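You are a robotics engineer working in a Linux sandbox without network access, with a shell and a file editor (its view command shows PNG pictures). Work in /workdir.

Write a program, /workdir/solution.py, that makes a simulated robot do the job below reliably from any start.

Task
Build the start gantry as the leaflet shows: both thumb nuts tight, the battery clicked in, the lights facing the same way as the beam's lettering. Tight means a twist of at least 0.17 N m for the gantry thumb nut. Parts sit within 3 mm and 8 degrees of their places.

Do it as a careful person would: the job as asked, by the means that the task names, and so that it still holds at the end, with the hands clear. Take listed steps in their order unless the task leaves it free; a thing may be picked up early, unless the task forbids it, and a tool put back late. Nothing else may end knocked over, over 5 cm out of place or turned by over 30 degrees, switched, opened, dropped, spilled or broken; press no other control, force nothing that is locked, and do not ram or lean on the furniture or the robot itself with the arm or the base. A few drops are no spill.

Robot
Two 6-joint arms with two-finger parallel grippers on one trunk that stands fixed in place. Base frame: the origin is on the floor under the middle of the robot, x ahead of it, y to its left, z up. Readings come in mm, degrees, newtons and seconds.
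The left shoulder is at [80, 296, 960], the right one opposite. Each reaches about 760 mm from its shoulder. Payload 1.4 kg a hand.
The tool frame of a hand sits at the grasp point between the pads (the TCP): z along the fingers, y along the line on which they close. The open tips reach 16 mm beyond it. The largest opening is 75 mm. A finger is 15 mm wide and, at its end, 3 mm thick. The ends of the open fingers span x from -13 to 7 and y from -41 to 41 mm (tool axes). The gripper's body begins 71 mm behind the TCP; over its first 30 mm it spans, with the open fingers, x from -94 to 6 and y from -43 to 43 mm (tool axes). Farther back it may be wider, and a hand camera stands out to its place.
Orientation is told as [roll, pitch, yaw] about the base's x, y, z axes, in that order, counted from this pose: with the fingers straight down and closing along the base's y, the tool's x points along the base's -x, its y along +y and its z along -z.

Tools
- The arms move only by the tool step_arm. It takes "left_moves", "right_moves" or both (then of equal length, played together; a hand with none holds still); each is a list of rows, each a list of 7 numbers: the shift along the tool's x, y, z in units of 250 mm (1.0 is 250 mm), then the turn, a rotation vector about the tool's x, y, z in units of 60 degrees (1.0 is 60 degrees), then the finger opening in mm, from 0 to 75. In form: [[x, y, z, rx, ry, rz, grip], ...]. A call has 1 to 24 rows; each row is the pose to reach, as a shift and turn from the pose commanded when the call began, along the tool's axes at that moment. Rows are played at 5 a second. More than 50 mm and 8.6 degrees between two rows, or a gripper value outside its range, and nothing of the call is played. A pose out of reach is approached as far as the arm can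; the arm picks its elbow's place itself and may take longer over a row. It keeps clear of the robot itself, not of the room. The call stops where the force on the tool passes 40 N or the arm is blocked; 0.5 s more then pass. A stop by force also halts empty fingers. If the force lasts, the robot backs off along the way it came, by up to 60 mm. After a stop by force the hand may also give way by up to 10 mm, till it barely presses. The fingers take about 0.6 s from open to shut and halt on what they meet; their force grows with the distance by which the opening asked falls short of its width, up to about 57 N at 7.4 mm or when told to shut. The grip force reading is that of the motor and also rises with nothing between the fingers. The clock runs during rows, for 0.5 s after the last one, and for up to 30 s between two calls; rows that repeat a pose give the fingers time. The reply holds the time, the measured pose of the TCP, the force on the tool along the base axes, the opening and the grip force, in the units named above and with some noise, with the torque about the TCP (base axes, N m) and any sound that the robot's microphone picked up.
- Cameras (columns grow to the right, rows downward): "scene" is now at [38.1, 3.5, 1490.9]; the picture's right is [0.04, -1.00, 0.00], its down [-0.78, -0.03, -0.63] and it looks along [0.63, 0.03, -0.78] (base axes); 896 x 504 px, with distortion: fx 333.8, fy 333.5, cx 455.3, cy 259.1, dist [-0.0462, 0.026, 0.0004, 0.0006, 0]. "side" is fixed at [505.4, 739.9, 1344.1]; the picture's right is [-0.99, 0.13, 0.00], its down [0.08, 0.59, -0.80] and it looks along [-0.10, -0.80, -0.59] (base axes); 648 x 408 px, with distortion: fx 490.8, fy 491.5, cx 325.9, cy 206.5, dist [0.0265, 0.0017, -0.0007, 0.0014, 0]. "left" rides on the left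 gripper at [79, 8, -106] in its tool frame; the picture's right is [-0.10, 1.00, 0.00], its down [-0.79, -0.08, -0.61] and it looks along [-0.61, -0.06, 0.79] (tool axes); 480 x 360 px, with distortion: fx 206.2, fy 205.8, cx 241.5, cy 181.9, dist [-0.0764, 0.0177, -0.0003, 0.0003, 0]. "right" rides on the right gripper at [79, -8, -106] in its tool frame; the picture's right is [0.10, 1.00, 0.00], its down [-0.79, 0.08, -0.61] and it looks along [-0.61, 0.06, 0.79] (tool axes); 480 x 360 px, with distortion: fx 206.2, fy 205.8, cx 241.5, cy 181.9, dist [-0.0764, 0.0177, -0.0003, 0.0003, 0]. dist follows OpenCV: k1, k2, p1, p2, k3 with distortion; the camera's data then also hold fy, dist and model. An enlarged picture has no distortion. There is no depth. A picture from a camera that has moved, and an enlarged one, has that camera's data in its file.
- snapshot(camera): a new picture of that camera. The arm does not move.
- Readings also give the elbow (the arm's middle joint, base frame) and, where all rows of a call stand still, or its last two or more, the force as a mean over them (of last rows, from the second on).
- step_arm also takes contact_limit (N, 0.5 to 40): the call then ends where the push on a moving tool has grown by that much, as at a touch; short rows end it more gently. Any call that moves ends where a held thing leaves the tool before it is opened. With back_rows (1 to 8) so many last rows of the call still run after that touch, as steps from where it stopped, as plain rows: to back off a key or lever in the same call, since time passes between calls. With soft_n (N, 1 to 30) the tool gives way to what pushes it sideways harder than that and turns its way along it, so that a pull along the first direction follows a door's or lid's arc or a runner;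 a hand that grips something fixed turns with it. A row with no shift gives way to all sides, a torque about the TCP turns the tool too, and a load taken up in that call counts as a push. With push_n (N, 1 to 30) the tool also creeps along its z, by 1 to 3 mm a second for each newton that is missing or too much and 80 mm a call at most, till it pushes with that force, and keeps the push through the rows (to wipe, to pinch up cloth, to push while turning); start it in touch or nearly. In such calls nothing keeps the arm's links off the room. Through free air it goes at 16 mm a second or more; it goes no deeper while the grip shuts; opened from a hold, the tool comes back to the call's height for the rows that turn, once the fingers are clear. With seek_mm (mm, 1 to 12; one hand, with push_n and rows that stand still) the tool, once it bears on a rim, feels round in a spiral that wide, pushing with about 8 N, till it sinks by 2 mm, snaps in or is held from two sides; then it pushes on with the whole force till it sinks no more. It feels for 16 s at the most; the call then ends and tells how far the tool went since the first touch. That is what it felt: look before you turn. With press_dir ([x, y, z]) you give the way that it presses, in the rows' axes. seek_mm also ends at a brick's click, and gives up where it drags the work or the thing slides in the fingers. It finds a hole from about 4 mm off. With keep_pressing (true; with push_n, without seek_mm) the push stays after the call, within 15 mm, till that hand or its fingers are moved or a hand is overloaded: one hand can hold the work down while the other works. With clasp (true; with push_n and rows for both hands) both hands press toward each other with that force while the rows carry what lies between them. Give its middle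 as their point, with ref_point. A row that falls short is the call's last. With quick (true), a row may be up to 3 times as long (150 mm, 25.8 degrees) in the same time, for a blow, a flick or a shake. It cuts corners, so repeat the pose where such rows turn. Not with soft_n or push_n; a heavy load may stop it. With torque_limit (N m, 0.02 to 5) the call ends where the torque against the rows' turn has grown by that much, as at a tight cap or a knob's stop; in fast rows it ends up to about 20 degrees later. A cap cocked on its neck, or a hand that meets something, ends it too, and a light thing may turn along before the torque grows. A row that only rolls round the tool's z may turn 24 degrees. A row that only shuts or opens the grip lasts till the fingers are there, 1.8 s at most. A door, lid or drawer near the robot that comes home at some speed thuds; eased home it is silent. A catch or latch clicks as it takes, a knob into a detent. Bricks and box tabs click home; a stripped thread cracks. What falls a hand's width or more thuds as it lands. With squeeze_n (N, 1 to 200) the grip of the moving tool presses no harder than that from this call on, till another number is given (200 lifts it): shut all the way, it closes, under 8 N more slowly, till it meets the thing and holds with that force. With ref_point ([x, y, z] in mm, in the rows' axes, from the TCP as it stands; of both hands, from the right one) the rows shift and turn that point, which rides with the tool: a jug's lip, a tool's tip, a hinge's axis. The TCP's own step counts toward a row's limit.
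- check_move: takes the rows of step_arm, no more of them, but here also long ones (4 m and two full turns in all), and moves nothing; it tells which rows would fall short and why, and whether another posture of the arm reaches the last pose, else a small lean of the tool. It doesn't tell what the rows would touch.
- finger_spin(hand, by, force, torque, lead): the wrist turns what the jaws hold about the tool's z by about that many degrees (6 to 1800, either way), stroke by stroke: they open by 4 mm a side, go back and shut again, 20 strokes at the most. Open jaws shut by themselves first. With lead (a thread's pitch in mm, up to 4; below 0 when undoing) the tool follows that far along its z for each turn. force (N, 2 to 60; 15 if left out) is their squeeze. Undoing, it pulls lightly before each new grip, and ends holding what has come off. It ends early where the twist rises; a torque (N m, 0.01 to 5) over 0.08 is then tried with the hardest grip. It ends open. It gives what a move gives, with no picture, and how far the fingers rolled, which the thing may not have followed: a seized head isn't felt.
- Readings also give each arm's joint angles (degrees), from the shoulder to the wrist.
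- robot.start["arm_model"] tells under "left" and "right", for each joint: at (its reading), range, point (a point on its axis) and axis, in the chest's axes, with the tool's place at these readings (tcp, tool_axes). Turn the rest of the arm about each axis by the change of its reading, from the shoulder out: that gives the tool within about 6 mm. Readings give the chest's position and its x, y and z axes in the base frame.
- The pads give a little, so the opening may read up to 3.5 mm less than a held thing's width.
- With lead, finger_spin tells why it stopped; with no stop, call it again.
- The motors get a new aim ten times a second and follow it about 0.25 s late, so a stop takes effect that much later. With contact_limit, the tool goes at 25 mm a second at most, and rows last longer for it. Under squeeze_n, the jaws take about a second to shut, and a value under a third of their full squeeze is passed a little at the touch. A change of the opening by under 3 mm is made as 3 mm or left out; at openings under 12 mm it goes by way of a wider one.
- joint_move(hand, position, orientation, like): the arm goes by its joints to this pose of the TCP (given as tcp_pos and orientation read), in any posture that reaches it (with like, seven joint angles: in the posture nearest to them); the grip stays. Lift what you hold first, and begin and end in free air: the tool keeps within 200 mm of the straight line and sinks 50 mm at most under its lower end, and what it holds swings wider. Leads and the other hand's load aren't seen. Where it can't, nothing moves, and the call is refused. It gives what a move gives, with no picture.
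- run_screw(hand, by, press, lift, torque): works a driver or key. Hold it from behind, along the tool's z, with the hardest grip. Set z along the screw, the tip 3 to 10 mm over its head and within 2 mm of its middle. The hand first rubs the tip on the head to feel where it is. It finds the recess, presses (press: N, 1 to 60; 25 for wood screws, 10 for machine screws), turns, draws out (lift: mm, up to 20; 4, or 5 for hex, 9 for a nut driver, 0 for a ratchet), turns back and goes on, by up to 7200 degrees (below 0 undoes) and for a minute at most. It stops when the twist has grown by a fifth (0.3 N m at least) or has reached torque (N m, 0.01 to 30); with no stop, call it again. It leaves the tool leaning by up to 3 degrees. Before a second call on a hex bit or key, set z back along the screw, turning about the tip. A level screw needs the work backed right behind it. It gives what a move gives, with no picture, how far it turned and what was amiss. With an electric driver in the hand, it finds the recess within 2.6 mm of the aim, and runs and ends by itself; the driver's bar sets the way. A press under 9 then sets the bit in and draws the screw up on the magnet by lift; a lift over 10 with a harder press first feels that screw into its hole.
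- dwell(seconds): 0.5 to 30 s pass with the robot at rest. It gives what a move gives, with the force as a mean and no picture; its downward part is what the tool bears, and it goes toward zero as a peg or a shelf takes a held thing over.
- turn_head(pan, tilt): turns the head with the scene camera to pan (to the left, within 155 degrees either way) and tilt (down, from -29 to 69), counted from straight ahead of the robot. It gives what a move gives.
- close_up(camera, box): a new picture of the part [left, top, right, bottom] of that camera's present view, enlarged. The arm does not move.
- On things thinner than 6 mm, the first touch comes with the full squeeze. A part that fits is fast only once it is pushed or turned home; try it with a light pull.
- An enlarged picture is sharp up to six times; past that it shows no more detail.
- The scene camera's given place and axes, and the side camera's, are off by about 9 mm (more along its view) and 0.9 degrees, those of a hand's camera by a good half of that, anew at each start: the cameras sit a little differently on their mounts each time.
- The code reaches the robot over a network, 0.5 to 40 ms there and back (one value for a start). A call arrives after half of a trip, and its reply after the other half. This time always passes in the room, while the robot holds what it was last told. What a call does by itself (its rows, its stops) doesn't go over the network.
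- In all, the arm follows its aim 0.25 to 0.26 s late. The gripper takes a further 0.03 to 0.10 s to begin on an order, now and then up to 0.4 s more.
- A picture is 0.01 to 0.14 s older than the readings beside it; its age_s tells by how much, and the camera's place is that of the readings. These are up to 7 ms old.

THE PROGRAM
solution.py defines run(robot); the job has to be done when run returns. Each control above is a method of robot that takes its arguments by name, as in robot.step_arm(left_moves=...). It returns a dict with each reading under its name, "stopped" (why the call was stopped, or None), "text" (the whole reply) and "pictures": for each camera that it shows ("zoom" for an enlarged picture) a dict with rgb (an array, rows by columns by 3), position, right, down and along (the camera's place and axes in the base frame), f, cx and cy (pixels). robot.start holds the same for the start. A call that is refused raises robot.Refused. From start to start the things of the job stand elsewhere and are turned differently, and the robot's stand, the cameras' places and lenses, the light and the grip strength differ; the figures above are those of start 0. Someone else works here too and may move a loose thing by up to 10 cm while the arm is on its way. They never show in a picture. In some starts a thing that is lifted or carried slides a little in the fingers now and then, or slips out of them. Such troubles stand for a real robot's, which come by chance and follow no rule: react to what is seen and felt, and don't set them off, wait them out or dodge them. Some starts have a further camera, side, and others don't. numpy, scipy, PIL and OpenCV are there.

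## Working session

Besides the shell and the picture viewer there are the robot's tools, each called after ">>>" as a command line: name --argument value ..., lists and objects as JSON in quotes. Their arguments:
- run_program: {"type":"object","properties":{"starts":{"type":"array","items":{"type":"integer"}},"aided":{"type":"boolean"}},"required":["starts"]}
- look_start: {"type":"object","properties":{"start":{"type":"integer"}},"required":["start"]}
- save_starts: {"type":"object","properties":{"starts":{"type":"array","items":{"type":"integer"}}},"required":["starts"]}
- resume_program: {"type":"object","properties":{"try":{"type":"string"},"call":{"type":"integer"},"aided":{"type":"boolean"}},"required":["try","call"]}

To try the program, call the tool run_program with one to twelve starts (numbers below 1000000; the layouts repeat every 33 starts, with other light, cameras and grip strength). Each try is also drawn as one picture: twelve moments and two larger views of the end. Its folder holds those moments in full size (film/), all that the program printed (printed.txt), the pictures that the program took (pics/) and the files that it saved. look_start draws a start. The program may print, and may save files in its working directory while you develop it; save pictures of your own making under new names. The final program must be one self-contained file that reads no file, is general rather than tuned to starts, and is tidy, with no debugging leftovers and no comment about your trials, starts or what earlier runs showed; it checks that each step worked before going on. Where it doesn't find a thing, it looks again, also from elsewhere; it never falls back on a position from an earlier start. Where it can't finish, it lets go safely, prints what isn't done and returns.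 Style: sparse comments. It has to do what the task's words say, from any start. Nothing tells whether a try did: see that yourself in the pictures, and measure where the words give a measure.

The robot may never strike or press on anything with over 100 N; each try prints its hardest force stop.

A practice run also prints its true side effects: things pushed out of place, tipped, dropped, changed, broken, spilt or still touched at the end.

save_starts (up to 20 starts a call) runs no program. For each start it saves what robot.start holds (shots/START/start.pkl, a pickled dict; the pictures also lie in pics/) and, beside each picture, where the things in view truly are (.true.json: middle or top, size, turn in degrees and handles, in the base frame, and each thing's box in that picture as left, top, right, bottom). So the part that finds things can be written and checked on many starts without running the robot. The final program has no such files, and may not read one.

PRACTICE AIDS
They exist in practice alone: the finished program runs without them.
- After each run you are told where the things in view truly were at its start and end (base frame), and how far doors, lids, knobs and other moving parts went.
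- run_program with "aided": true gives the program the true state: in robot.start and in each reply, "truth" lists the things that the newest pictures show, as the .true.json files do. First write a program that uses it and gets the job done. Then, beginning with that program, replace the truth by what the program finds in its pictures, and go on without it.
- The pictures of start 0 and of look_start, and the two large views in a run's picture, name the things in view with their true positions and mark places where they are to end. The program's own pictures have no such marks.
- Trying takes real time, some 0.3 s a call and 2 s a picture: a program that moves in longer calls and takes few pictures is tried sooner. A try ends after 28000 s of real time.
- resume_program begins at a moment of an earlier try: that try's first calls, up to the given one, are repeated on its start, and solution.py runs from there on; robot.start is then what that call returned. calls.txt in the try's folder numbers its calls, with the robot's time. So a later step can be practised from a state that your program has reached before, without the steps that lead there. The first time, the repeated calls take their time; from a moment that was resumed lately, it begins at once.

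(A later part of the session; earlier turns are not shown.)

```bash
cd /workdir && ls -la . src exp
```

```text
.:
total 148
drwxr-xr-x  9 agent agent  4096 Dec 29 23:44 .
drwxr-xr-x 22 root  root   4096 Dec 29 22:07 ..
-rw-r--r--  1 agent agent   547 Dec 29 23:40 build.py
-rw-r--r--  1 agent agent  4071 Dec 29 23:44 dev.py
-rw-r--r--  1 agent agent   768 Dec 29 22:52 dump.py
drwxr-xr-x  2 agent agent  4096 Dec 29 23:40 exp
-rw-r--r--  1 agent agent   780 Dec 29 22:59 k0.py
-rw-r--r--  1 agent agent   477 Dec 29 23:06 ld.py
-rw-r--r--  1 agent agent   846 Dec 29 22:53 mont.py
drwxr-xr-x  2 agent agent  4096 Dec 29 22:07 pics
drwxr-xr-x 30 agent agent  4096 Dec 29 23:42 runs
drwxr-xr-x 40 agent agent  4096 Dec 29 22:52 shots
-rw-r--r--  1 agent agent 40812 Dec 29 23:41 solution.py
drwxr-xr-x  2 agent agent  4096 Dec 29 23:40 src
drwxr-xr-x  3 agent agent  4096 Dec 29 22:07 start0
-rw-r--r--  1 agent agent   641 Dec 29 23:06 t1.py
-rw-r--r--  1 agent agent   843 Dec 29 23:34 t10.py
-rw-r--r--  1 agent agent  1389 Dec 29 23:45 t11.py
-rw-r--r--  1 agent agent  1007 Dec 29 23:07 t2.py
-rw-r--r--  1 agent agent  1442 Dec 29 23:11 t3.py
-rw-r--r--  1 agent agent  1633 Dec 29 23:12 t4.py
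-rw-r--r--  1 agent agent  1083 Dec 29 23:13 t5.py
-rw-r--r--  1 agent agent  1664 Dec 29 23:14 t6.py
-rw-r--r--  1 agent agent  2257 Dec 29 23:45 t7.py
-rw-r--r--  1 agent agent  1040 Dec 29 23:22 t8.py
-rw-r--r--  1 agent agent  2089 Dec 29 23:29 t9.py
drwxr-xr-x  2 agent agent  4096 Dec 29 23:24 v

exp:
total 48
drwxr-xr-x 2 agent agent 4096 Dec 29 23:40 .
drwxr-xr-x 9 agent agent 4096 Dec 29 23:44 ..
-rw-r--r-- 1 agent agent 1266 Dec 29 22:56 base.py
-rw-r--r-- 1 agent agent  749 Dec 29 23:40 devtools.py
-rw-r--r-- 1 agent agent 1225 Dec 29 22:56 e1.py
-rw-r--r-- 1 agent agent 1088 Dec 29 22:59 e2.py
-rw-r--r-- 1 agent agent  764 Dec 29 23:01 e3.py
-rw-r--r-- 1 agent agent 2113 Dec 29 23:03 e4.py
-rw-r--r-- 1 agent agent 2395 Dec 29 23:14 e5.py
-rw-r--r-- 1 agent agent 1465 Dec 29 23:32 e6.py
-rw-r--r-- 1 agent agent 1133 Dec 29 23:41 e7.py
-rw-r--r-- 1 agent agent 3293 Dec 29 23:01 kin.py

src:
total 56
drwxr-xr-x 2 agent agent  4096 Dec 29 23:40 .
drwxr-xr-x 9 agent agent  4096 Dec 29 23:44 ..
-rw-r--r-- 1 agent agent  5965 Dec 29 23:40 a_geom.py
-rw-r--r-- 1 agent agent 11687 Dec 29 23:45 b_shapes.py
-rw-r--r-- 1 agent agent 11139 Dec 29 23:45 c_vision.py
-rw-r--r-- 1 agent agent  5831 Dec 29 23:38 d_belief.py
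-rw-r--r-- 1 agent agent  7478 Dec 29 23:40 e_arm.py
```

```bash
cd /workdir && cat src/a_geom.py src/b_shapes.py
```

```text
"""Builds the start gantry: finds the parts, plans grasps and regrasps, and fits each part under the hand's camera."""
import itertools
import math

import cv2
import numpy as np
from scipy.spatial.transform import Rotation

RAD = math.pi / 180
TABLE = 740.0
SIDE = {'left': 1, 'right': -1}
EX, EY, EZ = np.eye(3)


# ---------------------------------------------------------------- frames

def unit(v):
    v = np.asarray(v, float)
    return v / (np.linalg.norm(v, axis=-1, keepdims=True) + 1e-12)


def rx(a):
    c, s = math.cos(a), math.sin(a)
    return np.array([[1, 0, 0], [0, c, -s], [0, s, c]])


def ry(a):
    c, s = math.cos(a), math.sin(a)
    return np.array([[c, 0, s], [0, 1, 0], [-s, 0, c]])


def rz(a):
    c, s = math.cos(a), math.sin(a)
    return np.array([[c, -s, 0], [s, c, 0], [0, 0, 1]])


def tf(p=(0, 0, 0), R=None):
    T = np.eye(4)
    T[:3, 3] = p
    if R is not None:
        T[:3, :3] = R
    return T


def inv(T):
    return tf(-T[:3, :3].T @ T[:3, 3], T[:3, :3].T)


def apply(T, P):
    return np.asarray(P, float) @ T[:3, :3].T + T[:3, 3]


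def rotvec(R):
    return Rotation.from_matrix(R[:3, :3]).as_rotvec()


def turn(v):
    return cv2.Rodrigues(np.asarray(v, float))[0]


def nudged(T, d):
    """T shifted by d[:3] and turned about its own origin by d[3:], both in the outer axes."""
    return tf(T[:3, 3] + d[:3], turn(d[3:6]) @ T[:3, :3])


def gap(A, B):
    """The nudge that takes B to A."""
    return np.r_[A[:3, 3] - B[:3, 3], rotvec(A[:3, :3] @ B[:3, :3].T)]


def lever(arm):
    """Turns a nudge about one point into the same nudge about a point that lies `arm` away."""
    M = np.eye(6)
    M[:3, 3:] = np.cross(arm, np.eye(3))
    return M


def axes(T):
    return np.kron(np.eye(2), T[:3, :3])


def variance(shift, angle):
    """The covariance of a nudge with these standard errors, in mm and degrees."""
    return np.diag(np.r_[np.broadcast_to(shift, 3), np.broadcast_to(angle, 3) * RAD] ** 2)


def raised(T, dz):
    return tf((0, 0, dz)) @ T


def heading(T):
    return math.atan2(T[1, 0], T[0, 0])


def read_pose(reply, hand):
    R = Rotation.from_euler('xyz', reply[hand + '_orientation'], degrees=True).as_matrix()
    return tf(reply[hand + '_tcp_pos'], R @ np.diag([-1.0, 1, -1]))


def camera_pose(picture):
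    U, _, V = np.linalg.svd(np.array([picture['right'], picture['down'], picture['along']], float).T)
    return tf(picture['position'], U @ V)


# ---------------------------------------------------------------- arm kinematics

Q_LOW = np.array([-100, -60, -80, -84, -84, -114]) * RAD
Q_HIGH = np.array([100, 110, 78, 84, 84, 114]) * RAD
CHAIN = (((0, 0, 0), 2), ((20, 0, 0), 1), ((0, 0, 264), 1), ((245, 0, 60), 1), ((74, 0, 0), 2), ((0, 0, 0), 0))
WRIST_TO_TOOL = tf((166.3, 0, -44), ry(90 * RAD))
MASSES = ((1, (0, 0, 132), 1.4), (2, (125, 0, 50), 1.0), (3, (60, 0, 40), 0.5), (4, (30, 0, 0), 0.4),
          (5, (75, 0, -8), 0.75))


def shoulder(hand):
    return np.array([60, 300 * SIDE[hand], 960.0])


def links(hand, q):
    """The frames at the six joints and at the tool, for one set of joint angles or for many."""
    T, frames = tf(shoulder(hand)), []
    for j, (offset, axis) in enumerate(CHAIN):
        A = np.tile(tf(offset), q.shape[:-1] + (1, 1))
        a, b = (axis + 1) % 3, (axis + 2) % 3
        A[..., a, a] = A[..., b, b] = np.cos(q[..., j])
        A[..., b, a] = np.sin(q[..., j])
        A[..., a, b] = -A[..., b, a]
        T = T @ A
        frames.append(T)
    return frames + [T @ WRIST_TO_TOOL]


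def fk(hand, q):
    return links(hand, q)[6]


def joint_lines(frames):
    return np.array([T[:3, a] for T, (_, a) in zip(frames, CHAIN)]), np.array([T[:3, 3] for T in frames[:6]])


def jacobian(hand, q, point=None):
    frames = links(hand, q)
    ways, places = joint_lines(frames)
    return np.vstack([np.cross(ways, (frames[6][:3, 3] if point is None else point) - places).T, ways.T])


def loads(hand, q):
    """The torque of the arm's own weight on each joint, in N m."""
    frames = links(hand, q)
    ways, places = joint_lines(frames)
    torque = np.zeros(6)
    for last, centre, mass in MASSES:
        arm = apply(frames[last], centre) - places
        torque[:last + 1] += (ways[:, 1] * arm[:, 0] - ways[:, 0] * arm[:, 1])[:last + 1] * mass * 9.81e-3
    return torque


def ik(hand, T):
    """Joint angles for one tool pose or for many; not a number where the arm is too short."""
    W = T @ inv(WRIST_TO_TOOL)
    w = W[..., :3, 3] - shoulder(hand)
    q1 = np.arctan2(w[..., 1], w[..., 0])
    c, s = np.cos(q1)[..., None], np.sin(q1)[..., None]
    ahead, aside = c * W[..., 0, :3] + s * W[..., 1, :3], c * W[..., 1, :3] - s * W[..., 0, :3]
    pitch = np.arctan2(-W[..., 2, 0], ahead[..., 0])
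    r = np.hypot(w[..., 0], w[..., 1]) - 20 - 74 * np.cos(pitch)
    z = w[..., 2] + 74 * np.sin(pitch)
    a, b, d = 264, math.hypot(245, 60), np.hypot(r, z)
    with np.errstate(invalid='ignore'):
        q2 = np.arctan2(r, z) - np.arccos((a * a + d * d - b * b) / (2 * a * d))
        q3 = math.pi - np.arccos((a * a + b * b - d * d) / (2 * a * b)) - math.atan2(245, 60)
    return np.stack([q1, q2, q3, pitch - q2 - q3, np.arcsin(aside[..., 0].clip(-1, 1)),
                     np.arctan2(-aside[..., 2], aside[..., 1])], -1)


def room(q):
    """How many degrees the joints keep from the ends of their ranges; below 0 out of reach."""
    return np.nan_to_num(np.minimum(q - Q_LOW, Q_HIGH - q).min(-1) / RAD, nan=-99)


def read_joints(reply, hand):
    """The joint readings, sharpened by the finer reading of the tool's pose."""
    j, s = reply[hand + '_joint angles'], SIDE[hand]
    q = np.array([-s * j[0], j[1], j[3] - 90, j[4], s * (j[5] - 90), -s * j[6]]) * RAD
    w = np.array([10] * 3 + [18 / RAD] * 3)
    A = np.vstack([jacobian(hand, q) * w[:, None], np.eye(6) * 20 / RAD])
    b = np.r_[gap(read_pose(reply, hand), fk(hand, q)) * w, np.zeros(6)]
    return q + np.linalg.lstsq(A, b, rcond=None)[0]


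# ---------------------------------------------------------------- the parts' shapes

ANY, RED, YELLOW, GREEN, ORANGE, BLUE, GREY, DARK, WHITE, TEAL, WOOD, SHADE = range(12)


def ring(radius, n=24, centre=(0, 0)):
    a = np.arange(n) * 2 * math.pi / n
    return np.c_[np.cos(a), np.sin(a)] * radius + centre


def rectangle(x0, x1, y0, y1):
    return np.array([(x0, y0), (x1, y0), (x1, y1), (x0, y1)], float)


def sides(outline):
    """Start, vector and outward normal of each side of an anticlockwise outline."""
    d = np.roll(outline, -1, 0) - outline
    return outline, d, unit(np.c_[d[:, 1], -d[:, 0]])


def lifted(xy, z):
    xy = np.atleast_2d(xy)
    return np.c_[xy, np.full(len(xy), float(z))]


class Shape:
    """Convex solids and painted marks, sampled along their edges and over their skin."""

    def __init__(self, step, grain):
        self.step, self.grain = step, grain
        self.hulls, self.blocks, self.edges, self.skin = [], [], [], []

    def line(self, F, a, b, n1, n2, out, colour, radius=0.0, crease=True):
        length = np.linalg.norm(b - a)
        n = max(1, round(length / self.step))
        R = F[:3, :3]
        rest = np.r_[R @ unit(b - a), R @ n1, R @ n2, R @ out, radius, crease, colour, length / n]
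        points = apply(F, a + np.outer((np.arange(n) + 0.5) / n, b - a))
        self.edges.append(np.c_[points, np.tile(rest, (n, 1))])

    def patch(self, F, corner, u, v, normal, colour, outline=None):
        nu, nv = (max(1, round(np.linalg.norm(d) / self.grain)) for d in (u, v))
        a, b = (g.reshape(-1, 1) for g in np.meshgrid((np.arange(nu) + 0.5) / nu, (np.arange(nv) + 0.5) / nv))
        P = corner + a * u + b * v
        if outline is not None:
            start, _, out = sides(outline)
            P = P[(P[:, :2] @ out.T <= (start * out).sum(1)).all(1)]
        rest = np.r_[F[:3, :3] @ normal, np.linalg.norm(np.cross(u, v)) / (nu * nv), colour]
        self.skin.append(np.c_[apply(F, P), np.tile(rest, (len(P), 1))])

    def prism(self, outline, z0, z1, colour, F=tf(), radius=0.0, edges=True, block=True):
        start, d, out = sides(outline)
        lo, hi = outline.min(0), outline.max(0)
        normals = np.vstack([lifted(out, 0), EZ, -EZ]) @ F[:3, :3].T
        offsets = np.r_[(start * out).sum(1), z1, -z0] - 0.3 * radius - 0.15
        self.hulls.append((normals, offsets + normals @ F[:3, 3]))
        if block:
            self.blocks.append((F @ tf(np.r_[(lo + hi) / 2, (z0 + z1) / 2]), np.r_[hi - lo, z1 - z0] / 2))
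        for z, n in ((z0, -EZ), (z1, EZ)):
            self.patch(F, np.r_[lo, z], (hi - lo)[0] * EX, (hi - lo)[1] * EY, n, colour, outline)
        core = outline - radius * (out + np.roll(out, 1, 0))
        out = lifted(out, 0)
        for i, (a, b) in enumerate(zip(core, np.roll(core, -1, 0))):
            self.patch(F, np.r_[start[i], z0], np.r_[d[i], 0], (z1 - z0) * EZ, out[i], colour)
            if edges:
                low, high, sharp = z0 + radius, z1 - radius, radius < 0.7
                for z, n in ((low, -EZ), (high, EZ)):
                    self.line(F, np.r_[a, z], np.r_[b, z], out[i], n, out[i] + n, colour, radius, sharp)
                self.line(F, np.r_[a, low], np.r_[a, high], out[i], out[i - 1], out[i] + out[i - 1], colour,
                          radius, sharp and len(outline) == 4)

    def box(self, x0, x1, y0, y1, z0, z1, colour, **more):
        self.prism(rectangle(x0, x1, y0, y1), z0, z1, colour, **more)

    def loft(self, low, high, colour, edges=True, capped=False):
        """A tapering block between two anticlockwise quadrangles."""
        rise, run = high - low, np.roll(low, -1, 0) - low
        out = unit(np.cross(run, rise))
        normals = np.vstack([out, -EZ, EZ])
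        self.hulls.append((normals, (normals * np.vstack([low, low[0], high[0]])).sum(1) - 0.15))
        for i in range(4 * edges):
            self.line(tf(), low[i], high[i], out[i], out[i - 1], out[i] + out[i - 1], colour, crease=False)
            if capped:
                self.line(tf(), high[i], high[(i + 1) % 4], out[i], EZ, out[i] + EZ, colour, crease=False)

    def mark(self, outline, z, colour, F=tf(), edges=True):
        start, d, out = sides(outline)
        for a, b, n in zip(lifted(start, z), lifted(start + d, z), lifted(out, 0)):
            if edges:
                self.line(F, a, b, EZ, EZ, n, colour)
        for S in self.skin:
            P = apply(inv(F), S[:, :3])
            inside = (P[:, :2] @ out.T <= (start * out).sum(1)).all(1) & (abs(P[:, 2] - z) < 0.5)
            S[inside & (S[:, 3:6] @ F[:3, 2] > 0.9), 7] = colour

    def socket(self, x, half, wall, z0, z1, colour):
        a, b = half
        self.box(x - a - wall, x + a + wall, -b - wall, -b, z0, z1, colour, edges=False)
        self.box(x - a - wall, x + a + wall, b, b + wall, z0, z1, colour, edges=False)
        self.box(x - a - wall, x - a, -b, b, z0, z1, colour, edges=False)
        self.box(x + a, x + a + wall, -b, b, z0, z1, colour, edges=False)

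    def done(self):
        self.edges, self.skin = np.vstack([np.zeros((0, 19))] + self.edges), np.vstack(self.skin)
        self.normals = np.vstack([n for n, _ in self.hulls])
        self.offsets = np.concatenate([d for _, d in self.hulls])
        self.firsts = np.cumsum([0] + [len(d) for _, d in self.hulls[:-1]])
        self.corners = np.vstack([apply(T, half * CUBE) for T, half in self.blocks])
        self.centre = (self.corners.min(0) + self.corners.max(0)) / 2
        self.reach = np.linalg.norm(self.corners - self.centre, axis=1).max()
        return self

    def hides(self, points, eye):
        """Which of the points this shape hides from the eye; both are given in its frame."""
        if not len(points):
            return np.zeros(0, bool)
        height = points @ self.normals.T - self.offsets
        rate = (eye - points) @ self.normals.T
        t = -height / np.where(abs(rate) < 1e-9, 1e-9, rate)
        enter = np.maximum.reduceat(np.where(rate < 0, t, 0), self.firsts, axis=1)
        leave = np.minimum.reduceat(np.where(rate >= 0, t, 1), self.firsts, axis=1)
        return (np.maximum(enter, 0) < np.minimum(leave, 1)).any(1)


CUBE = np.array(list(itertools.product((-1, 1), repeat=3)), float)
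FRONT = tf(R=rx(90 * RAD))
ROD_X, ROD_TOP, PLATE, TOWER, BEAM = 125.0, D('rodtop', 159.0), D('plate', 5.0), 120.0, D('beam', 16.0)
LIGHT_X = {'red': -30.0, 'yellow': 0.0, 'green': 30.0}
FLAG_X, BATTERY_X, PEG = D('flagx', 72.0), D('batx', -72.0), 12.0


def base_shape():
    s = Shape(2.0, 4.7)
    s.box(-150, 150, -35, 35, 0, D('plate', 5.0), DARK, radius=D('plater', 0.6))
    q = D('sq', 14.0)
    for i, j in itertools.product(range(-7, 8), range(-1, 2)):
        if (i + j) % 2 == 0:
            s.mark(rectangle(-q / 2, q / 2, -q / 2, q / 2) + (q * i, D('sqy', 14.0) * j), D('plate', 5.0) + D('decal', 0.1), WHITE)
    for x in (-D('rodx', ROD_X), D('rodx', ROD_X)):
        s.socket(x, (13, 13), 3, PLATE, PLATE + 8, DARK)
        s.prism(ring(D('rodr', 3.0), 12, (x, 0)), PLATE, D('rodtop', 159.0) - D('cham', 1.0), ANY)
        s.mark(ring(D('tipr', 2.2), 12, (x, 0)), D('rodtop', 159.0), ANY)
    return s.done()


def beam_shape():
    s = Shape(1.5, 4.0)
    t = D('beam', 16.0)
    s.box(-D('beaml', 143), D('beaml', 143), -D('beamw', 13), D('beamw', 13), 0, t, BLUE, radius=D('beamr', 0.01))
    for F, z in ((tf(), t), (tf(R=rx(math.pi)), 0)):
        for x in (-D('holex', ROD_X), D('holex', ROD_X)):
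            s.mark(ring(D('holer', 3.7), 16, (x, 0)), z, ANY, F)
        h = D('sqhole', 5.6)
        for x in (-D('lightx', 30), 0, D('lightx', 30), D('flagx', 72.0)):
            s.mark(rectangle(x - h, x + h, -h, h), z, ANY, F)
    bx = D('batx', -72.0)
    s.socket(bx, (13.7, 9.2), 3, t, t + 7, BLUE)
    s.mark(rectangle(bx - D('sockl', 16.7), bx + D('sockl', 16.7), -D('sockw', 12.2), D('sockw', 12.2)), t + D('sockh', 7), BLUE)
    for x in (-D('studx', 6), D('studx', 6)):
        s.mark(ring(D('studr', 3), 12, (bx + x, 0)), t + D('studz', 0.3), WHITE)
    s.mark(rectangle(-38, 38, 3, 13), 13, ANY, FRONT, edges=False)
    return s.done()


def tower_shape():
    s = Shape(1.5, 4.0)
    w = D('towerw', 12.0)
    s.box(-w, w, -w, w, D('tower0', 0), D('tower1', TOWER), GREY, radius=D('towerr', 0.71))
    for F, z in ((tf(), TOWER), (tf(R=rx(math.pi)), 0)):
        s.mark(ring(D('bore', 3.7), 16), z, ANY, F)
    return s.done()


def nut_shape():
    s = Shape(1.0, 2.0)
    s.prism(ring(D('nutr', 12.2), 36), D('nut0', 0), D('nut1', 12.5), ORANGE)
    s.mark(ring(D('insr', 4.2), 16), D('insz', 13), ANY)
    s.mark(ring(D('nutbore', 3.0), 16), D('insz', 13), ANY)
    return s.done()


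def battery_shape():
    s = Shape(1.0, 2.0)
    s.box(-D('batw', 13), D('batw', 13), -D('batt', 8.5), D('batt', 8.5), 0, D('batl', 46), DARK, radius=D('batr', 1.0))
    w = D('labw', 11.5)
    s.mark(rectangle(-w, w, D('s0', 37.5), D('s1', 42)), D('batt', 8.5), TEAL, FRONT)
    s.mark(rectangle(-w, w, D('s2', 34), D('s3', 36)), D('batt', 8.5), TEAL, FRONT)
    s.mark(rectangle(-9, 9, 7, 29), 8.5, ANY, FRONT, edges=False)
    return s.done()


def light_shape(colour):
    s = Shape(1.0, 2.0)
    p = D('peg', 5.0)
    s.box(-p, p, -p, p, 0, PEG, colour, radius=D('pegr', 0.5))
    s.box(-D('lw', 12), D('lw', 12), -D('ld', 10), D('ld', 10), D('l0', PEG), D('l1', 40), colour, radius=D('lr', 1.5))
    s.prism(ring(D('ringr', 11.0), 24, (0, D('ringz', 26.0))), D('ld', 10), D('ringd', 13), DARK, FRONT)
    s.mark(ring(D('ringi', 9.0), 24, (0, D('ringz', 26.0))), D('ringd', 13), ANY, FRONT)
    return s.done()


def flag_shape():
    s = Shape(1.0, 2.0)
    p = D('peg', 5.0)
    s.box(-p, p, -p, p, 0, PEG, WHITE, radius=D('pegr', 0.5))
    s.box(-D('fw', 9), D('fw', 9), -D('fw', 9), D('fw', 9), D('f0', PEG), D('f1', 34.0), WHITE, radius=D('fr', 1.5))
    s.prism(ring(D('poler', 1.5), 8), D('f1', 34.0), D('pole1', 88), ANY)
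    x0, x1, z0, z1 = D('cx0', 1.5), D('cx1', 37.5), D('cz0', 59), D('cz1', 86)
    s.box(x0, x1, -0.4, 0.4, z0, z1, WHITE, edges=False)
    for F, sign in ((FRONT, 1), (tf(R=rz(math.pi)) @ FRONT, -1)):
        for i, j in itertools.product(range(4), range(3)):
            a, b = sorted(sign * (x0 + (x1 - x0) * k / 4) for k in (i, i + 1))
            s.mark(rectangle(a, b, z0 + (z1 - z0) * j / 3, z0 + (z1 - z0) * (j + 1) / 3), 0.4, ANY, F)
    return s.done()


def hand_shape(width):
    """The fingers at this opening and the gripper's body, in the tool's frame."""
    s = Shape(1.0, 50.0)
    stations = ((-62, -80, 1, 25), (-45, D('b3', -50.0), D('i3', 1.0), D('t3', 21.3)), (D('z2', -11.5), D('b2', -26.1), D('i2', 0.35), D('t2', 7.6)),
                (D('z1', 4.0), D('b1', -16.5), D('i1', 0.35), D('t1', 4.9)), (16, D('b0', -5.1), D('i0', 0.35), D('t0', 2.8)))
    for side in (1, -1):
        rings = [lifted(rectangle(back, 6.5, *sorted(side * (width / 2 + np.array(faces)))), z)
                 for z, back, *faces in stations]
        for k in range(4):
            s.loft(rings[k], rings[k + 1], DARK, edges=k > 0, capped=k == 3)
    s.box(-94, 12, -width / 2 - 26, width / 2 + 26, -95, -54, ANY, edges=False)
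    return s.done()


def leaflet_shape():
    s = Shape(4.0, 12.0)
    for F in (tf(), tf((0, 160, 0), rz(math.pi))):
        s.box(-D('leafw', 210), D('leafw', 210), 0, 2, 0, D('leafh', 297), WHITE, F=F @ tf(R=rx(-D('lean', 15.5) * RAD)))
    return s.done()


def rack_shape():
    s = Shape(1.5, 4.0)
    s.box(-D('rackl', 100), D('rackl', 100), -D('rackw', 18), D('rackw', 18), 0, D('rackh', 15), ANY)
    for x in (-1.5, -0.5, 0.5, 1.5):
        s.mark(rectangle(-5.6, 5.6, -5.6, 5.6) + (x * D('rackp', 50), 0), D('rackh', 15), SHADE)
    return s.done()
```

```bash
cd /workdir && cat src/c_vision.py src/d_belief.py
```

```text
# ---------------------------------------------------------------- pictures

def soft(x):
    return 1 / (1 + np.exp(-np.clip(x, -20, 20)))


class View:
    """An undistorted picture with its camera; `pose` has the picture's right, down and along as its axes."""

    def __init__(self, picture, pose, wood):
        self.pose, self.f = pose, picture['f']
        self.middle = np.array([picture['cx'], picture['cy']])
        image = cv2.GaussianBlur(picture['rgb'].astype(np.float32) + 5, (0, 0), 0.7)
        self.size = np.array(image.shape[1::-1])
        some = image[::4, ::4].reshape(-1, 3)
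        u, v = np.log(some[:, 0] / some[:, 1]), np.log(some[:, 2] / some[:, 1])
        woody = (u > 0.07) & (u < 0.4) & (v < -0.3) & (v > -0.62) & (some[:, 1] > 90)
        self.wood = np.median(some[woody], axis=0) if woody.mean() > 0.2 else np.asarray(wood)
        self.image = image * (np.array([200, 162, 106]) / self.wood).astype(np.float32)
        self.tone = np.sqrt(self.image)
        self.maps = {}

    def colour(self, kind):
        """How much each pixel looks like that colour, from 0 to 1."""
        if kind not in self.maps:
            r, g, b = cv2.split(self.image)
            u, v, light = np.log(r / g), np.log(b / g), np.maximum(r, g)
            plain = soft((0.36 - (u - v)) / 0.04) * soft((0.3 - np.hypot(u, v + 0.08)) / 0.04)
            self.maps[kind] = {
                ANY: lambda: np.full_like(r, 0.5),
                RED: lambda: soft((u - 0.4) / 0.04) * soft((v + 0.58 * u) / 0.05),
                ORANGE: lambda: soft((u - 0.42) / 0.03) * soft((-0.58 * u - v) / 0.05) * soft((v + 1.1 + u) / 0.1),
                YELLOW: lambda: soft((0.5 - u) / 0.04) * soft((u + 0.08) / 0.03) * soft((-0.5 - 1.2 * abs(u) - v) / 0.06),
                GREEN: lambda: soft((-0.18 - u) / 0.04) * soft((-0.24 - v) / 0.04),
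                TEAL: lambda: soft((-0.4 - u) / 0.07) * soft((v + 0.28) / 0.05) * soft((0.12 - v) / 0.05),
                BLUE: lambda: soft((v - 0.16) / 0.04) * soft((v - u - 0.25) / 0.05),
                GREY: lambda: plain * soft((light - 62) / 8),
                WHITE: lambda: soft((0.46 - (u - v)) / 0.04) * soft((u + 0.2) / 0.04) * soft((light - 105) / 12),
                DARK: lambda: soft((62 - light) / 6 + plain * 6) * soft((0.65 - np.hypot(u, v)) / 0.08),
                SHADE: lambda: soft((0.62 * cv2.blur(light, (41, 41)) - light) / 8),
                WOOD: lambda: soft((u - v - 0.42) / 0.04) * soft((0.42 - u) / 0.03) * soft((u - 0.05) / 0.03)
                * soft((v + 0.88) / 0.05) * soft((light - 60) / 8),
            }[kind]().astype(np.float32)
        return self.maps[kind]

    def project(self, points):
        c = (np.atleast_2d(points) - self.pose[:3, 3]) @ self.pose[:3, :3]
        depth = np.maximum(c[:, 2], 1.0)
        return c[:, :2] / depth[:, None] * self.f + self.middle, depth

    def holds(self, uv, margin=2):
        return ((uv > margin) & (uv < self.size - 1 - margin)).all(-1)

    def ray(self, uv):
        return unit(lifted((np.atleast_2d(uv) - self.middle) / self.f, 1) @ self.pose[:3, :3].T)

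    def on_plane(self, uv, z):
        d = self.ray(uv)
        return self.pose[:3, 3] + d * ((z - self.pose[2, 3]) / d[:, 2:])

    def hidden(self, points, blockers):
        out = np.zeros(len(points), bool)
        for shape, T in blockers:
            back = inv(T)
            out |= shape.hides(apply(back, points), apply(back, self.pose[:3, 3]))
        return out


def sample(image, uv):
    return cv2.remap(image, uv.astype(np.float32), None, cv2.INTER_LINEAR, borderMode=cv2.BORDER_REPLICATE)


def seen_skin(view, shape, T, blockers=(), every=1):
    """Pixel, area facing the camera and colour of each skin sample in sight."""
    S, eye = shape.skin[::every], apply(inv(T), view.pose[:3, 3])
    facing = (unit(eye - S[:, :3]) * S[:, 3:6]).sum(1)
    keep = (facing > 0.05) & (S[:, 7] != ANY)
    S, facing = S[keep], facing[keep]
    keep = ~shape.hides(S[:, :3], eye)
    P = apply(T, S[:, :3])
    keep[keep] = ~view.hidden(P[keep], blockers)
    return view.project(P[keep])[0], (S[:, 6] * facing)[keep] * every, S[keep, 7].astype(int)


def match(view, shape, T, shifts=np.zeros((1, 2)), blockers=(), every=1):
    """For each shift in pixels: the area that has its expected colour, less the area that has not."""
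    uv, area, kind = seen_skin(view, shape, T, blockers, every)
    score, seen = np.zeros(len(shifts)), 1e-6
    for k in np.unique(kind):
        at = uv[kind == k][None] + shifts[:, None]
        score += ((2 * sample(view.colour(k), at) - 1) * view.holds(at)) @ area[kind == k]
        seen += area[kind == k] @ view.holds(uv[kind == k])
    return score, seen


def seen_edges(view, shape, T, blockers, span):
    """The model's edge samples in sight, each with the picture's edges found within `span` mm across it."""
    E, eye = shape.edges, apply(inv(T), view.pose[:3, 3])
    sight = unit(eye - E[:, :3])
    f1, f2 = (sight * E[:, 6:9]).sum(1), (sight * E[:, 9:12]).sum(1)
    painted = (E[:, 6:9] * E[:, 9:12]).sum(1) > 0.999
    outline = f1 * f2 < 0
    keep = outline | ((np.minimum(f1, f2) > 0.12) & (E[:, 16] > 0))
    E, sight, border = E[keep], sight[keep], (outline | painted)[keep]
    index = np.nonzero(keep)[0]  #D
    across = np.cross(E[:, 3:6], sight)
    slant = np.linalg.norm(across, axis=1)
    across = unit(across) * np.sign((across * E[:, 12:15]).sum(1))[:, None]
    P = E[:, :3] + E[:, 15:16] * np.where(border[:, None], across, unit(E[:, 12:15]))
    W, across = apply(T, P), across @ T[:3, :3].T
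    uv, depth = view.project(W)
    keep = view.holds(uv, 3) & (slant > 0.2)
    keep[keep] = ~shape.hides(P[keep] + 0.3 * sight[keep], eye)
    keep[keep] = ~view.hidden(W[keep], blockers)
    if keep.sum() < 6:
        return None
    index = index[keep]  #D
    E, P, W, uv, depth, across, border, slant = (a[keep] for a in (E, P, W, uv, depth, across, border, slant))
    along = view.project(W + 0.1 * E[:, 3:6] @ T[:3, :3].T)[0] - uv
    normal = unit(np.c_[along[:, 1], -along[:, 0]])
    normal *= np.sign(((view.project(W + 0.1 * across)[0] - uv) * normal).sum(1))[:, None]
    scale = view.f / depth
    half = int(max(4, span * np.median(scale) + 3))
    steps = np.arange(-half, half + 1.0)
    at = uv[:, None] + steps[None, :, None] * normal[:, None]
    along = unit(along)[:, None]
    tone = sum(sample(view.tone, at + k * along) for k in (-1.2, 0, 1.2)) / 3
    slope = np.linalg.norm(tone[:, 2:] - tone[:, :-2], axis=2) * view.holds(at[:, 1:-1], 1)
    before, here, after = slope[:, :-2], slope[:, 1:-1], slope[:, 2:]
    strength = np.where((here > before) & (here >= after), here ** 2 / (here ** 2 + 0.9 ** 2), 0)
    offset = steps[2:-2] + 0.5 * (before - after) / np.minimum(before - 2 * here + after, -1e-6) * (strength > 0)
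    kind = E[:, 17].astype(int)
    for k in np.unique(kind[kind != ANY]):
        rows = kind == k
        like = sample(view.colour(k), at[rows])
        inner, outer = like[:, :-4], like[:, 4:]
        strength[rows] *= (0.1 + 0.9 * inner) * np.where(border[rows, None], 1 - 0.7 * outer, 0.2 + 0.8 * outer)
    best = np.argsort(-strength, axis=1)[:, :6]
    global LAST; LAST = index, (P - E[:, :3]) / np.maximum(E[:, 15:16], 1e-9)  #D
    return dict(P=P, uv=uv, normal=normal, scale=scale, weight=np.minimum(E[:, 18] * slant * scale / 6, 1),
                offset=np.take_along_axis(offset, best, 1), strength=np.take_along_axis(strength, best, 1))


def edge_terms(view, e, T, width):
    """Residuals in mm, their derivatives by a nudge of T, their weights, and how well each sample is backed."""
    W = apply(T, e['P'])
    uv, depth = view.project(W)
    miss = e['offset'] - ((uv - e['uv']) * e['normal']).sum(1)[:, None]
    sigma = np.maximum(width * e['scale'], 0.7)[:, None]
    share = e['strength'] * np.exp(-0.5 * (miss / sigma) ** 2)
    total = share.sum(1)
    residual = (share * miss).sum(1) / (total + 1e-9) / e['scale']
    slope = np.c_[e['normal'], -((uv - view.middle) * e['normal']).sum(1) / view.f] @ view.pose[:3, :3].T
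    J = np.c_[slope, np.cross(W - T[:3, 3], slope)]
    backing = total / (total + 0.1)
    noise = 0.25 ** 2 + (0.8 / e['scale']) ** 2 + 0.3 * width ** 2
    return residual, J, e['weight'] * backing / noise, backing


def fit(views, shape, T, belief, blockers=(), widths=(1.6, 0.8, 0.4, 0.2), expected=None):
    """Moves T till the shape's edges lie on the pictures'. Returns the pose, its information and the backed share."""
    expected = T if expected is None else expected
    H, backed = np.zeros((6, 6)), 0.0
    for width in widths:
        found = [(v, seen_edges(v, shape, T, blockers, 2.5 * width)) for v in views]
        found = [(v, e) for v, e in found if e is not None]
        if not found:
            return T, np.zeros((6, 6)), 0.0
        for _ in range(5):
            r, J, w, backing = (np.concatenate(a) for a in zip(*(edge_terms(v, e, T, width) for v, e in found)))
            H = (J.T * w) @ J
            T = nudged(T, np.linalg.solve(H + belief, (J.T * w) @ r + belief @ gap(expected, T)))
        backed = np.average(backing, weights=np.concatenate([e['weight'] for _, e in found]))
    return T, H, backed


def slide(view, shape, T, span, blockers=(), level=False):
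    """Shifts T across the view, or over the table, to where its colours match best."""
    for reach, n in ((span, 8), (span / 6, 3)):
        centre = apply(T, shape.centre)
        a, b = (EX, EY) if level else view.pose[:3, :2].T
        grid = np.array([i * a + j * b for i in range(-n, n + 1) for j in range(-n, n + 1)]) * reach / n
        score, _ = match(view, shape, T, view.project(centre + grid)[0] - view.project(centre)[0], blockers)
        T = tf(grid[np.argmax(score - 0.2 * np.linalg.norm(grid, axis=1))]) @ T
    return T


def resting(shape, R, xy):
    """The pose of a shape that lies on the table, turned by R, with its middle over xy."""
    low = (shape.corners @ R.T)[:, 2].min()
    return tf(np.r_[np.asarray(xy)[:2] - (R @ shape.centre)[:2], TABLE - low], R)


def guesses(view, shape, rests, pixel, span, blockers=(), keep=6):
    """The resting poses round a pixel whose colours match best; `rests` pairs a tilt with the turn that repeats it."""
    found = []
    every = max(1, len(shape.skin) // 700) | 1
    grid = np.array([(i, j, 0) for i in range(-7, 8) for j in range(-7, 8)]) * span / 7
    for R, period in rests:
        height = apply(resting(shape, R, (0, 0)), shape.centre)[2]
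        centre = view.on_plane(pixel, height)[0]
        shifts = view.project(centre + grid)[0] - view.project(centre)[0]
        for yaw in np.linspace(0, period * RAD, math.ceil(period / min(15, 330 / shape.reach)), endpoint=False):
            T = resting(shape, rz(yaw) @ R, centre)
            score, _ = match(view, shape, T, shifts, blockers, every)
            found.append((score.max(), tf(grid[score.argmax()]) @ T))
    found.sort(key=lambda f: -f[0])
    best = []
    for _, T in found:
        if len(best) < keep and all(np.linalg.norm(gap(T, B)[3:]) > 20 * RAD for B in best):
            best.append(T)
    return best


# ---------------------------------------------------------------- what is believed about the arms and the parts

# Per joint: zero error, give under load, play in the gears, and what is left over at each pose.
JOINT_ERRORS = np.array([[0] * 6, [0, 0.03, 0.18, 0.1, 0.4, 0.3], [-0.16, -0.07, -0.02, -0.05, -0.1, -0.12], [0] * 6]) * RAD
JOINT_DOUBTS = np.array([[1, 1.5, 2, 2.5, 1.5, 2], [0, 0.05, 0.12, 0.2, 0.3, 0.3], [0.03] * 6,
                         [0.06, 0.04, 0.04, 0.06, 0.08, 0.1]]) * RAD


class Belief:
    """A Kalman filter over the joints' errors and a tree of frames: the robot, its cameras and the things."""

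    def __init__(self):
        self.cov = np.zeros((0, 0))
        self.slot, self.parent, self.local = {}, {}, {}
        self.errors, self.read, self.play = {}, {}, {}
        self.put('robot', None, tf(), variance((0, 0, 2), (0.05, 0.05, 0)))
        for hand in SIDE:
            self.reset(hand, np.diag(JOINT_DOUBTS.ravel() ** 2))
            self.errors[hand], self.play[hand] = JOINT_ERRORS.copy(), np.zeros(6)

    def reset(self, name, cov):
        if name not in self.slot:
            self.slot[name] = np.arange(len(cov)) + len(self.cov)
            self.cov = np.pad(self.cov, (0, len(cov)))
        at = self.slot[name]
        self.cov[at], self.cov[:, at] = 0, 0
        self.cov[np.ix_(at, at)] = cov

    def put(self, name, parent, T, cov):
        self.reset(name, cov)
        self.parent[name], self.local[name] = parent, T

    def loosen(self, name, cov, about=(0, 0, 0)):
        """Allows for an unseen move of a thing, turning about a point of its own."""
        M = lever(-self.local[name][:3, :3] @ about)
        self.cov[np.ix_(self.slot[name], self.slot[name])] += M @ cov @ M.T

    def moved(self, hand, q, last_way=None):
        """Takes new joint readings; `last_way` is the step by which a long move ended."""
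        step = q - self.read.get(hand, q)
        self.read[hand] = q
        self.play[hand] = np.clip(self.play[hand] + step / (0.15 * RAD), -1, 1)
        if last_way is not None:
            self.play[hand] = np.where(abs(last_way) > 0.5 * RAD, np.sign(last_way), self.play[hand])
        keep = np.exp(-abs(step) / (0.4 * RAD))
        zeros, rest = self.slot[hand][:6], self.slot[hand][18:]
        self.errors[hand][3] *= keep
        self.cov[rest] *= keep[:, None]
        self.cov[:, rest] *= keep
        self.cov[rest, rest] += (1 - keep ** 2) * JOINT_DOUBTS[3] ** 2
        self.cov[zeros, zeros] += (0.02 * RAD) ** 2 * abs(step).max()

    def misreading(self, hand, q, play):
        """By how much the joints truly stand beyond their readings there."""
        zero, give, slack, _ = self.errors[hand]
        return zero + give * loads(hand, q) + slack * play

    def joints(self, hand):
        q = self.read[hand]
        return q + self.misreading(hand, q, self.play[hand]) + self.errors[hand][3]

    def frame(self, name):
        """A frame's pose in the room, and how that is nudged by the filter's errors."""
        G = np.zeros((6, len(self.cov)))
        if name is None:
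            return tf(), G
        if name in SIDE:
            q, parent = self.joints(name), 'robot'
            factors = np.r_[np.ones(6), loads(name, self.read[name]), self.play[name], np.ones(6)]
            local, own = fk(name, q), np.tile(jacobian(name, q), 4) * factors
        else:
            parent, local, own = self.parent[name], self.local[name], np.eye(6)
        outer, G = self.frame(parent)
        G = lever(outer[:3, :3] @ local[:3, 3]) @ G
        G[:, self.slot[name]] += axes(outer) @ own
        return outer @ local, G

    def pose(self, name):
        if name in SIDE:
            return self.local['robot'] @ fk(name, self.joints(name))
        return tf() if name is None else self.pose(self.parent[name]) @ self.local[name]

    def between(self, observer, name):
        """A frame's pose in the observer's frame, and how that is nudged by the filter's errors."""
        (C, GC), (T, GT) = self.frame(observer), self.frame(name)
        return inv(C) @ T, axes(C).T @ (GT - lever(T[:3, 3] - C[:3, 3]) @ GC)

    def doubt(self, observer, name):
        """The covariance of a frame's pose against the observer's, in the room's axes."""
        A = axes(self.pose(observer)) @ self.between(observer, name)[1]
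        return A @ self.cov @ A.T

    def shift(self, change):
        for name, at in self.slot.items():
            if name in SIDE:
                self.errors[name] += change[at].reshape(4, 6)
            else:
                self.local[name] = nudged(self.local[name], change[at])

    def observe(self, observer, name, seen, information):
        """Takes a pose that was measured in the observer's frame and axes."""
        change = np.zeros(len(self.cov))
        for _ in range(2):
            T, A = self.between(observer, name)
            gain = self.cov @ A.T @ np.linalg.solve(np.eye(6) + information @ A @ self.cov @ A.T, information)
            more = gain @ (gap(seen, T) + A @ change) - change
            self.shift(more)
            change += more
        self.cov -= gain @ A @ self.cov
        self.cov = (self.cov + self.cov.T) / 2

    def hand_over(self, name, parent):
        """From now on the thing rides with this parent."""
        T, A = self.between(parent, name)
        F = np.eye(len(self.cov))
        F[self.slot[name]] = A
        self.cov = F @ self.cov @ F.T
        self.parent[name], self.local[name] = parent, T

    def relabel(self, name, symmetry):
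        """Names a thing's pose by another of the poses that look the same."""
        at, M = self.slot[name], lever(self.local[name][:3, :3] @ symmetry[:3, 3])
        self.cov[at] = M @ self.cov[at]
        self.cov[:, at] = self.cov[:, at] @ M.T
        self.local[name] = self.local[name] @ symmetry
```

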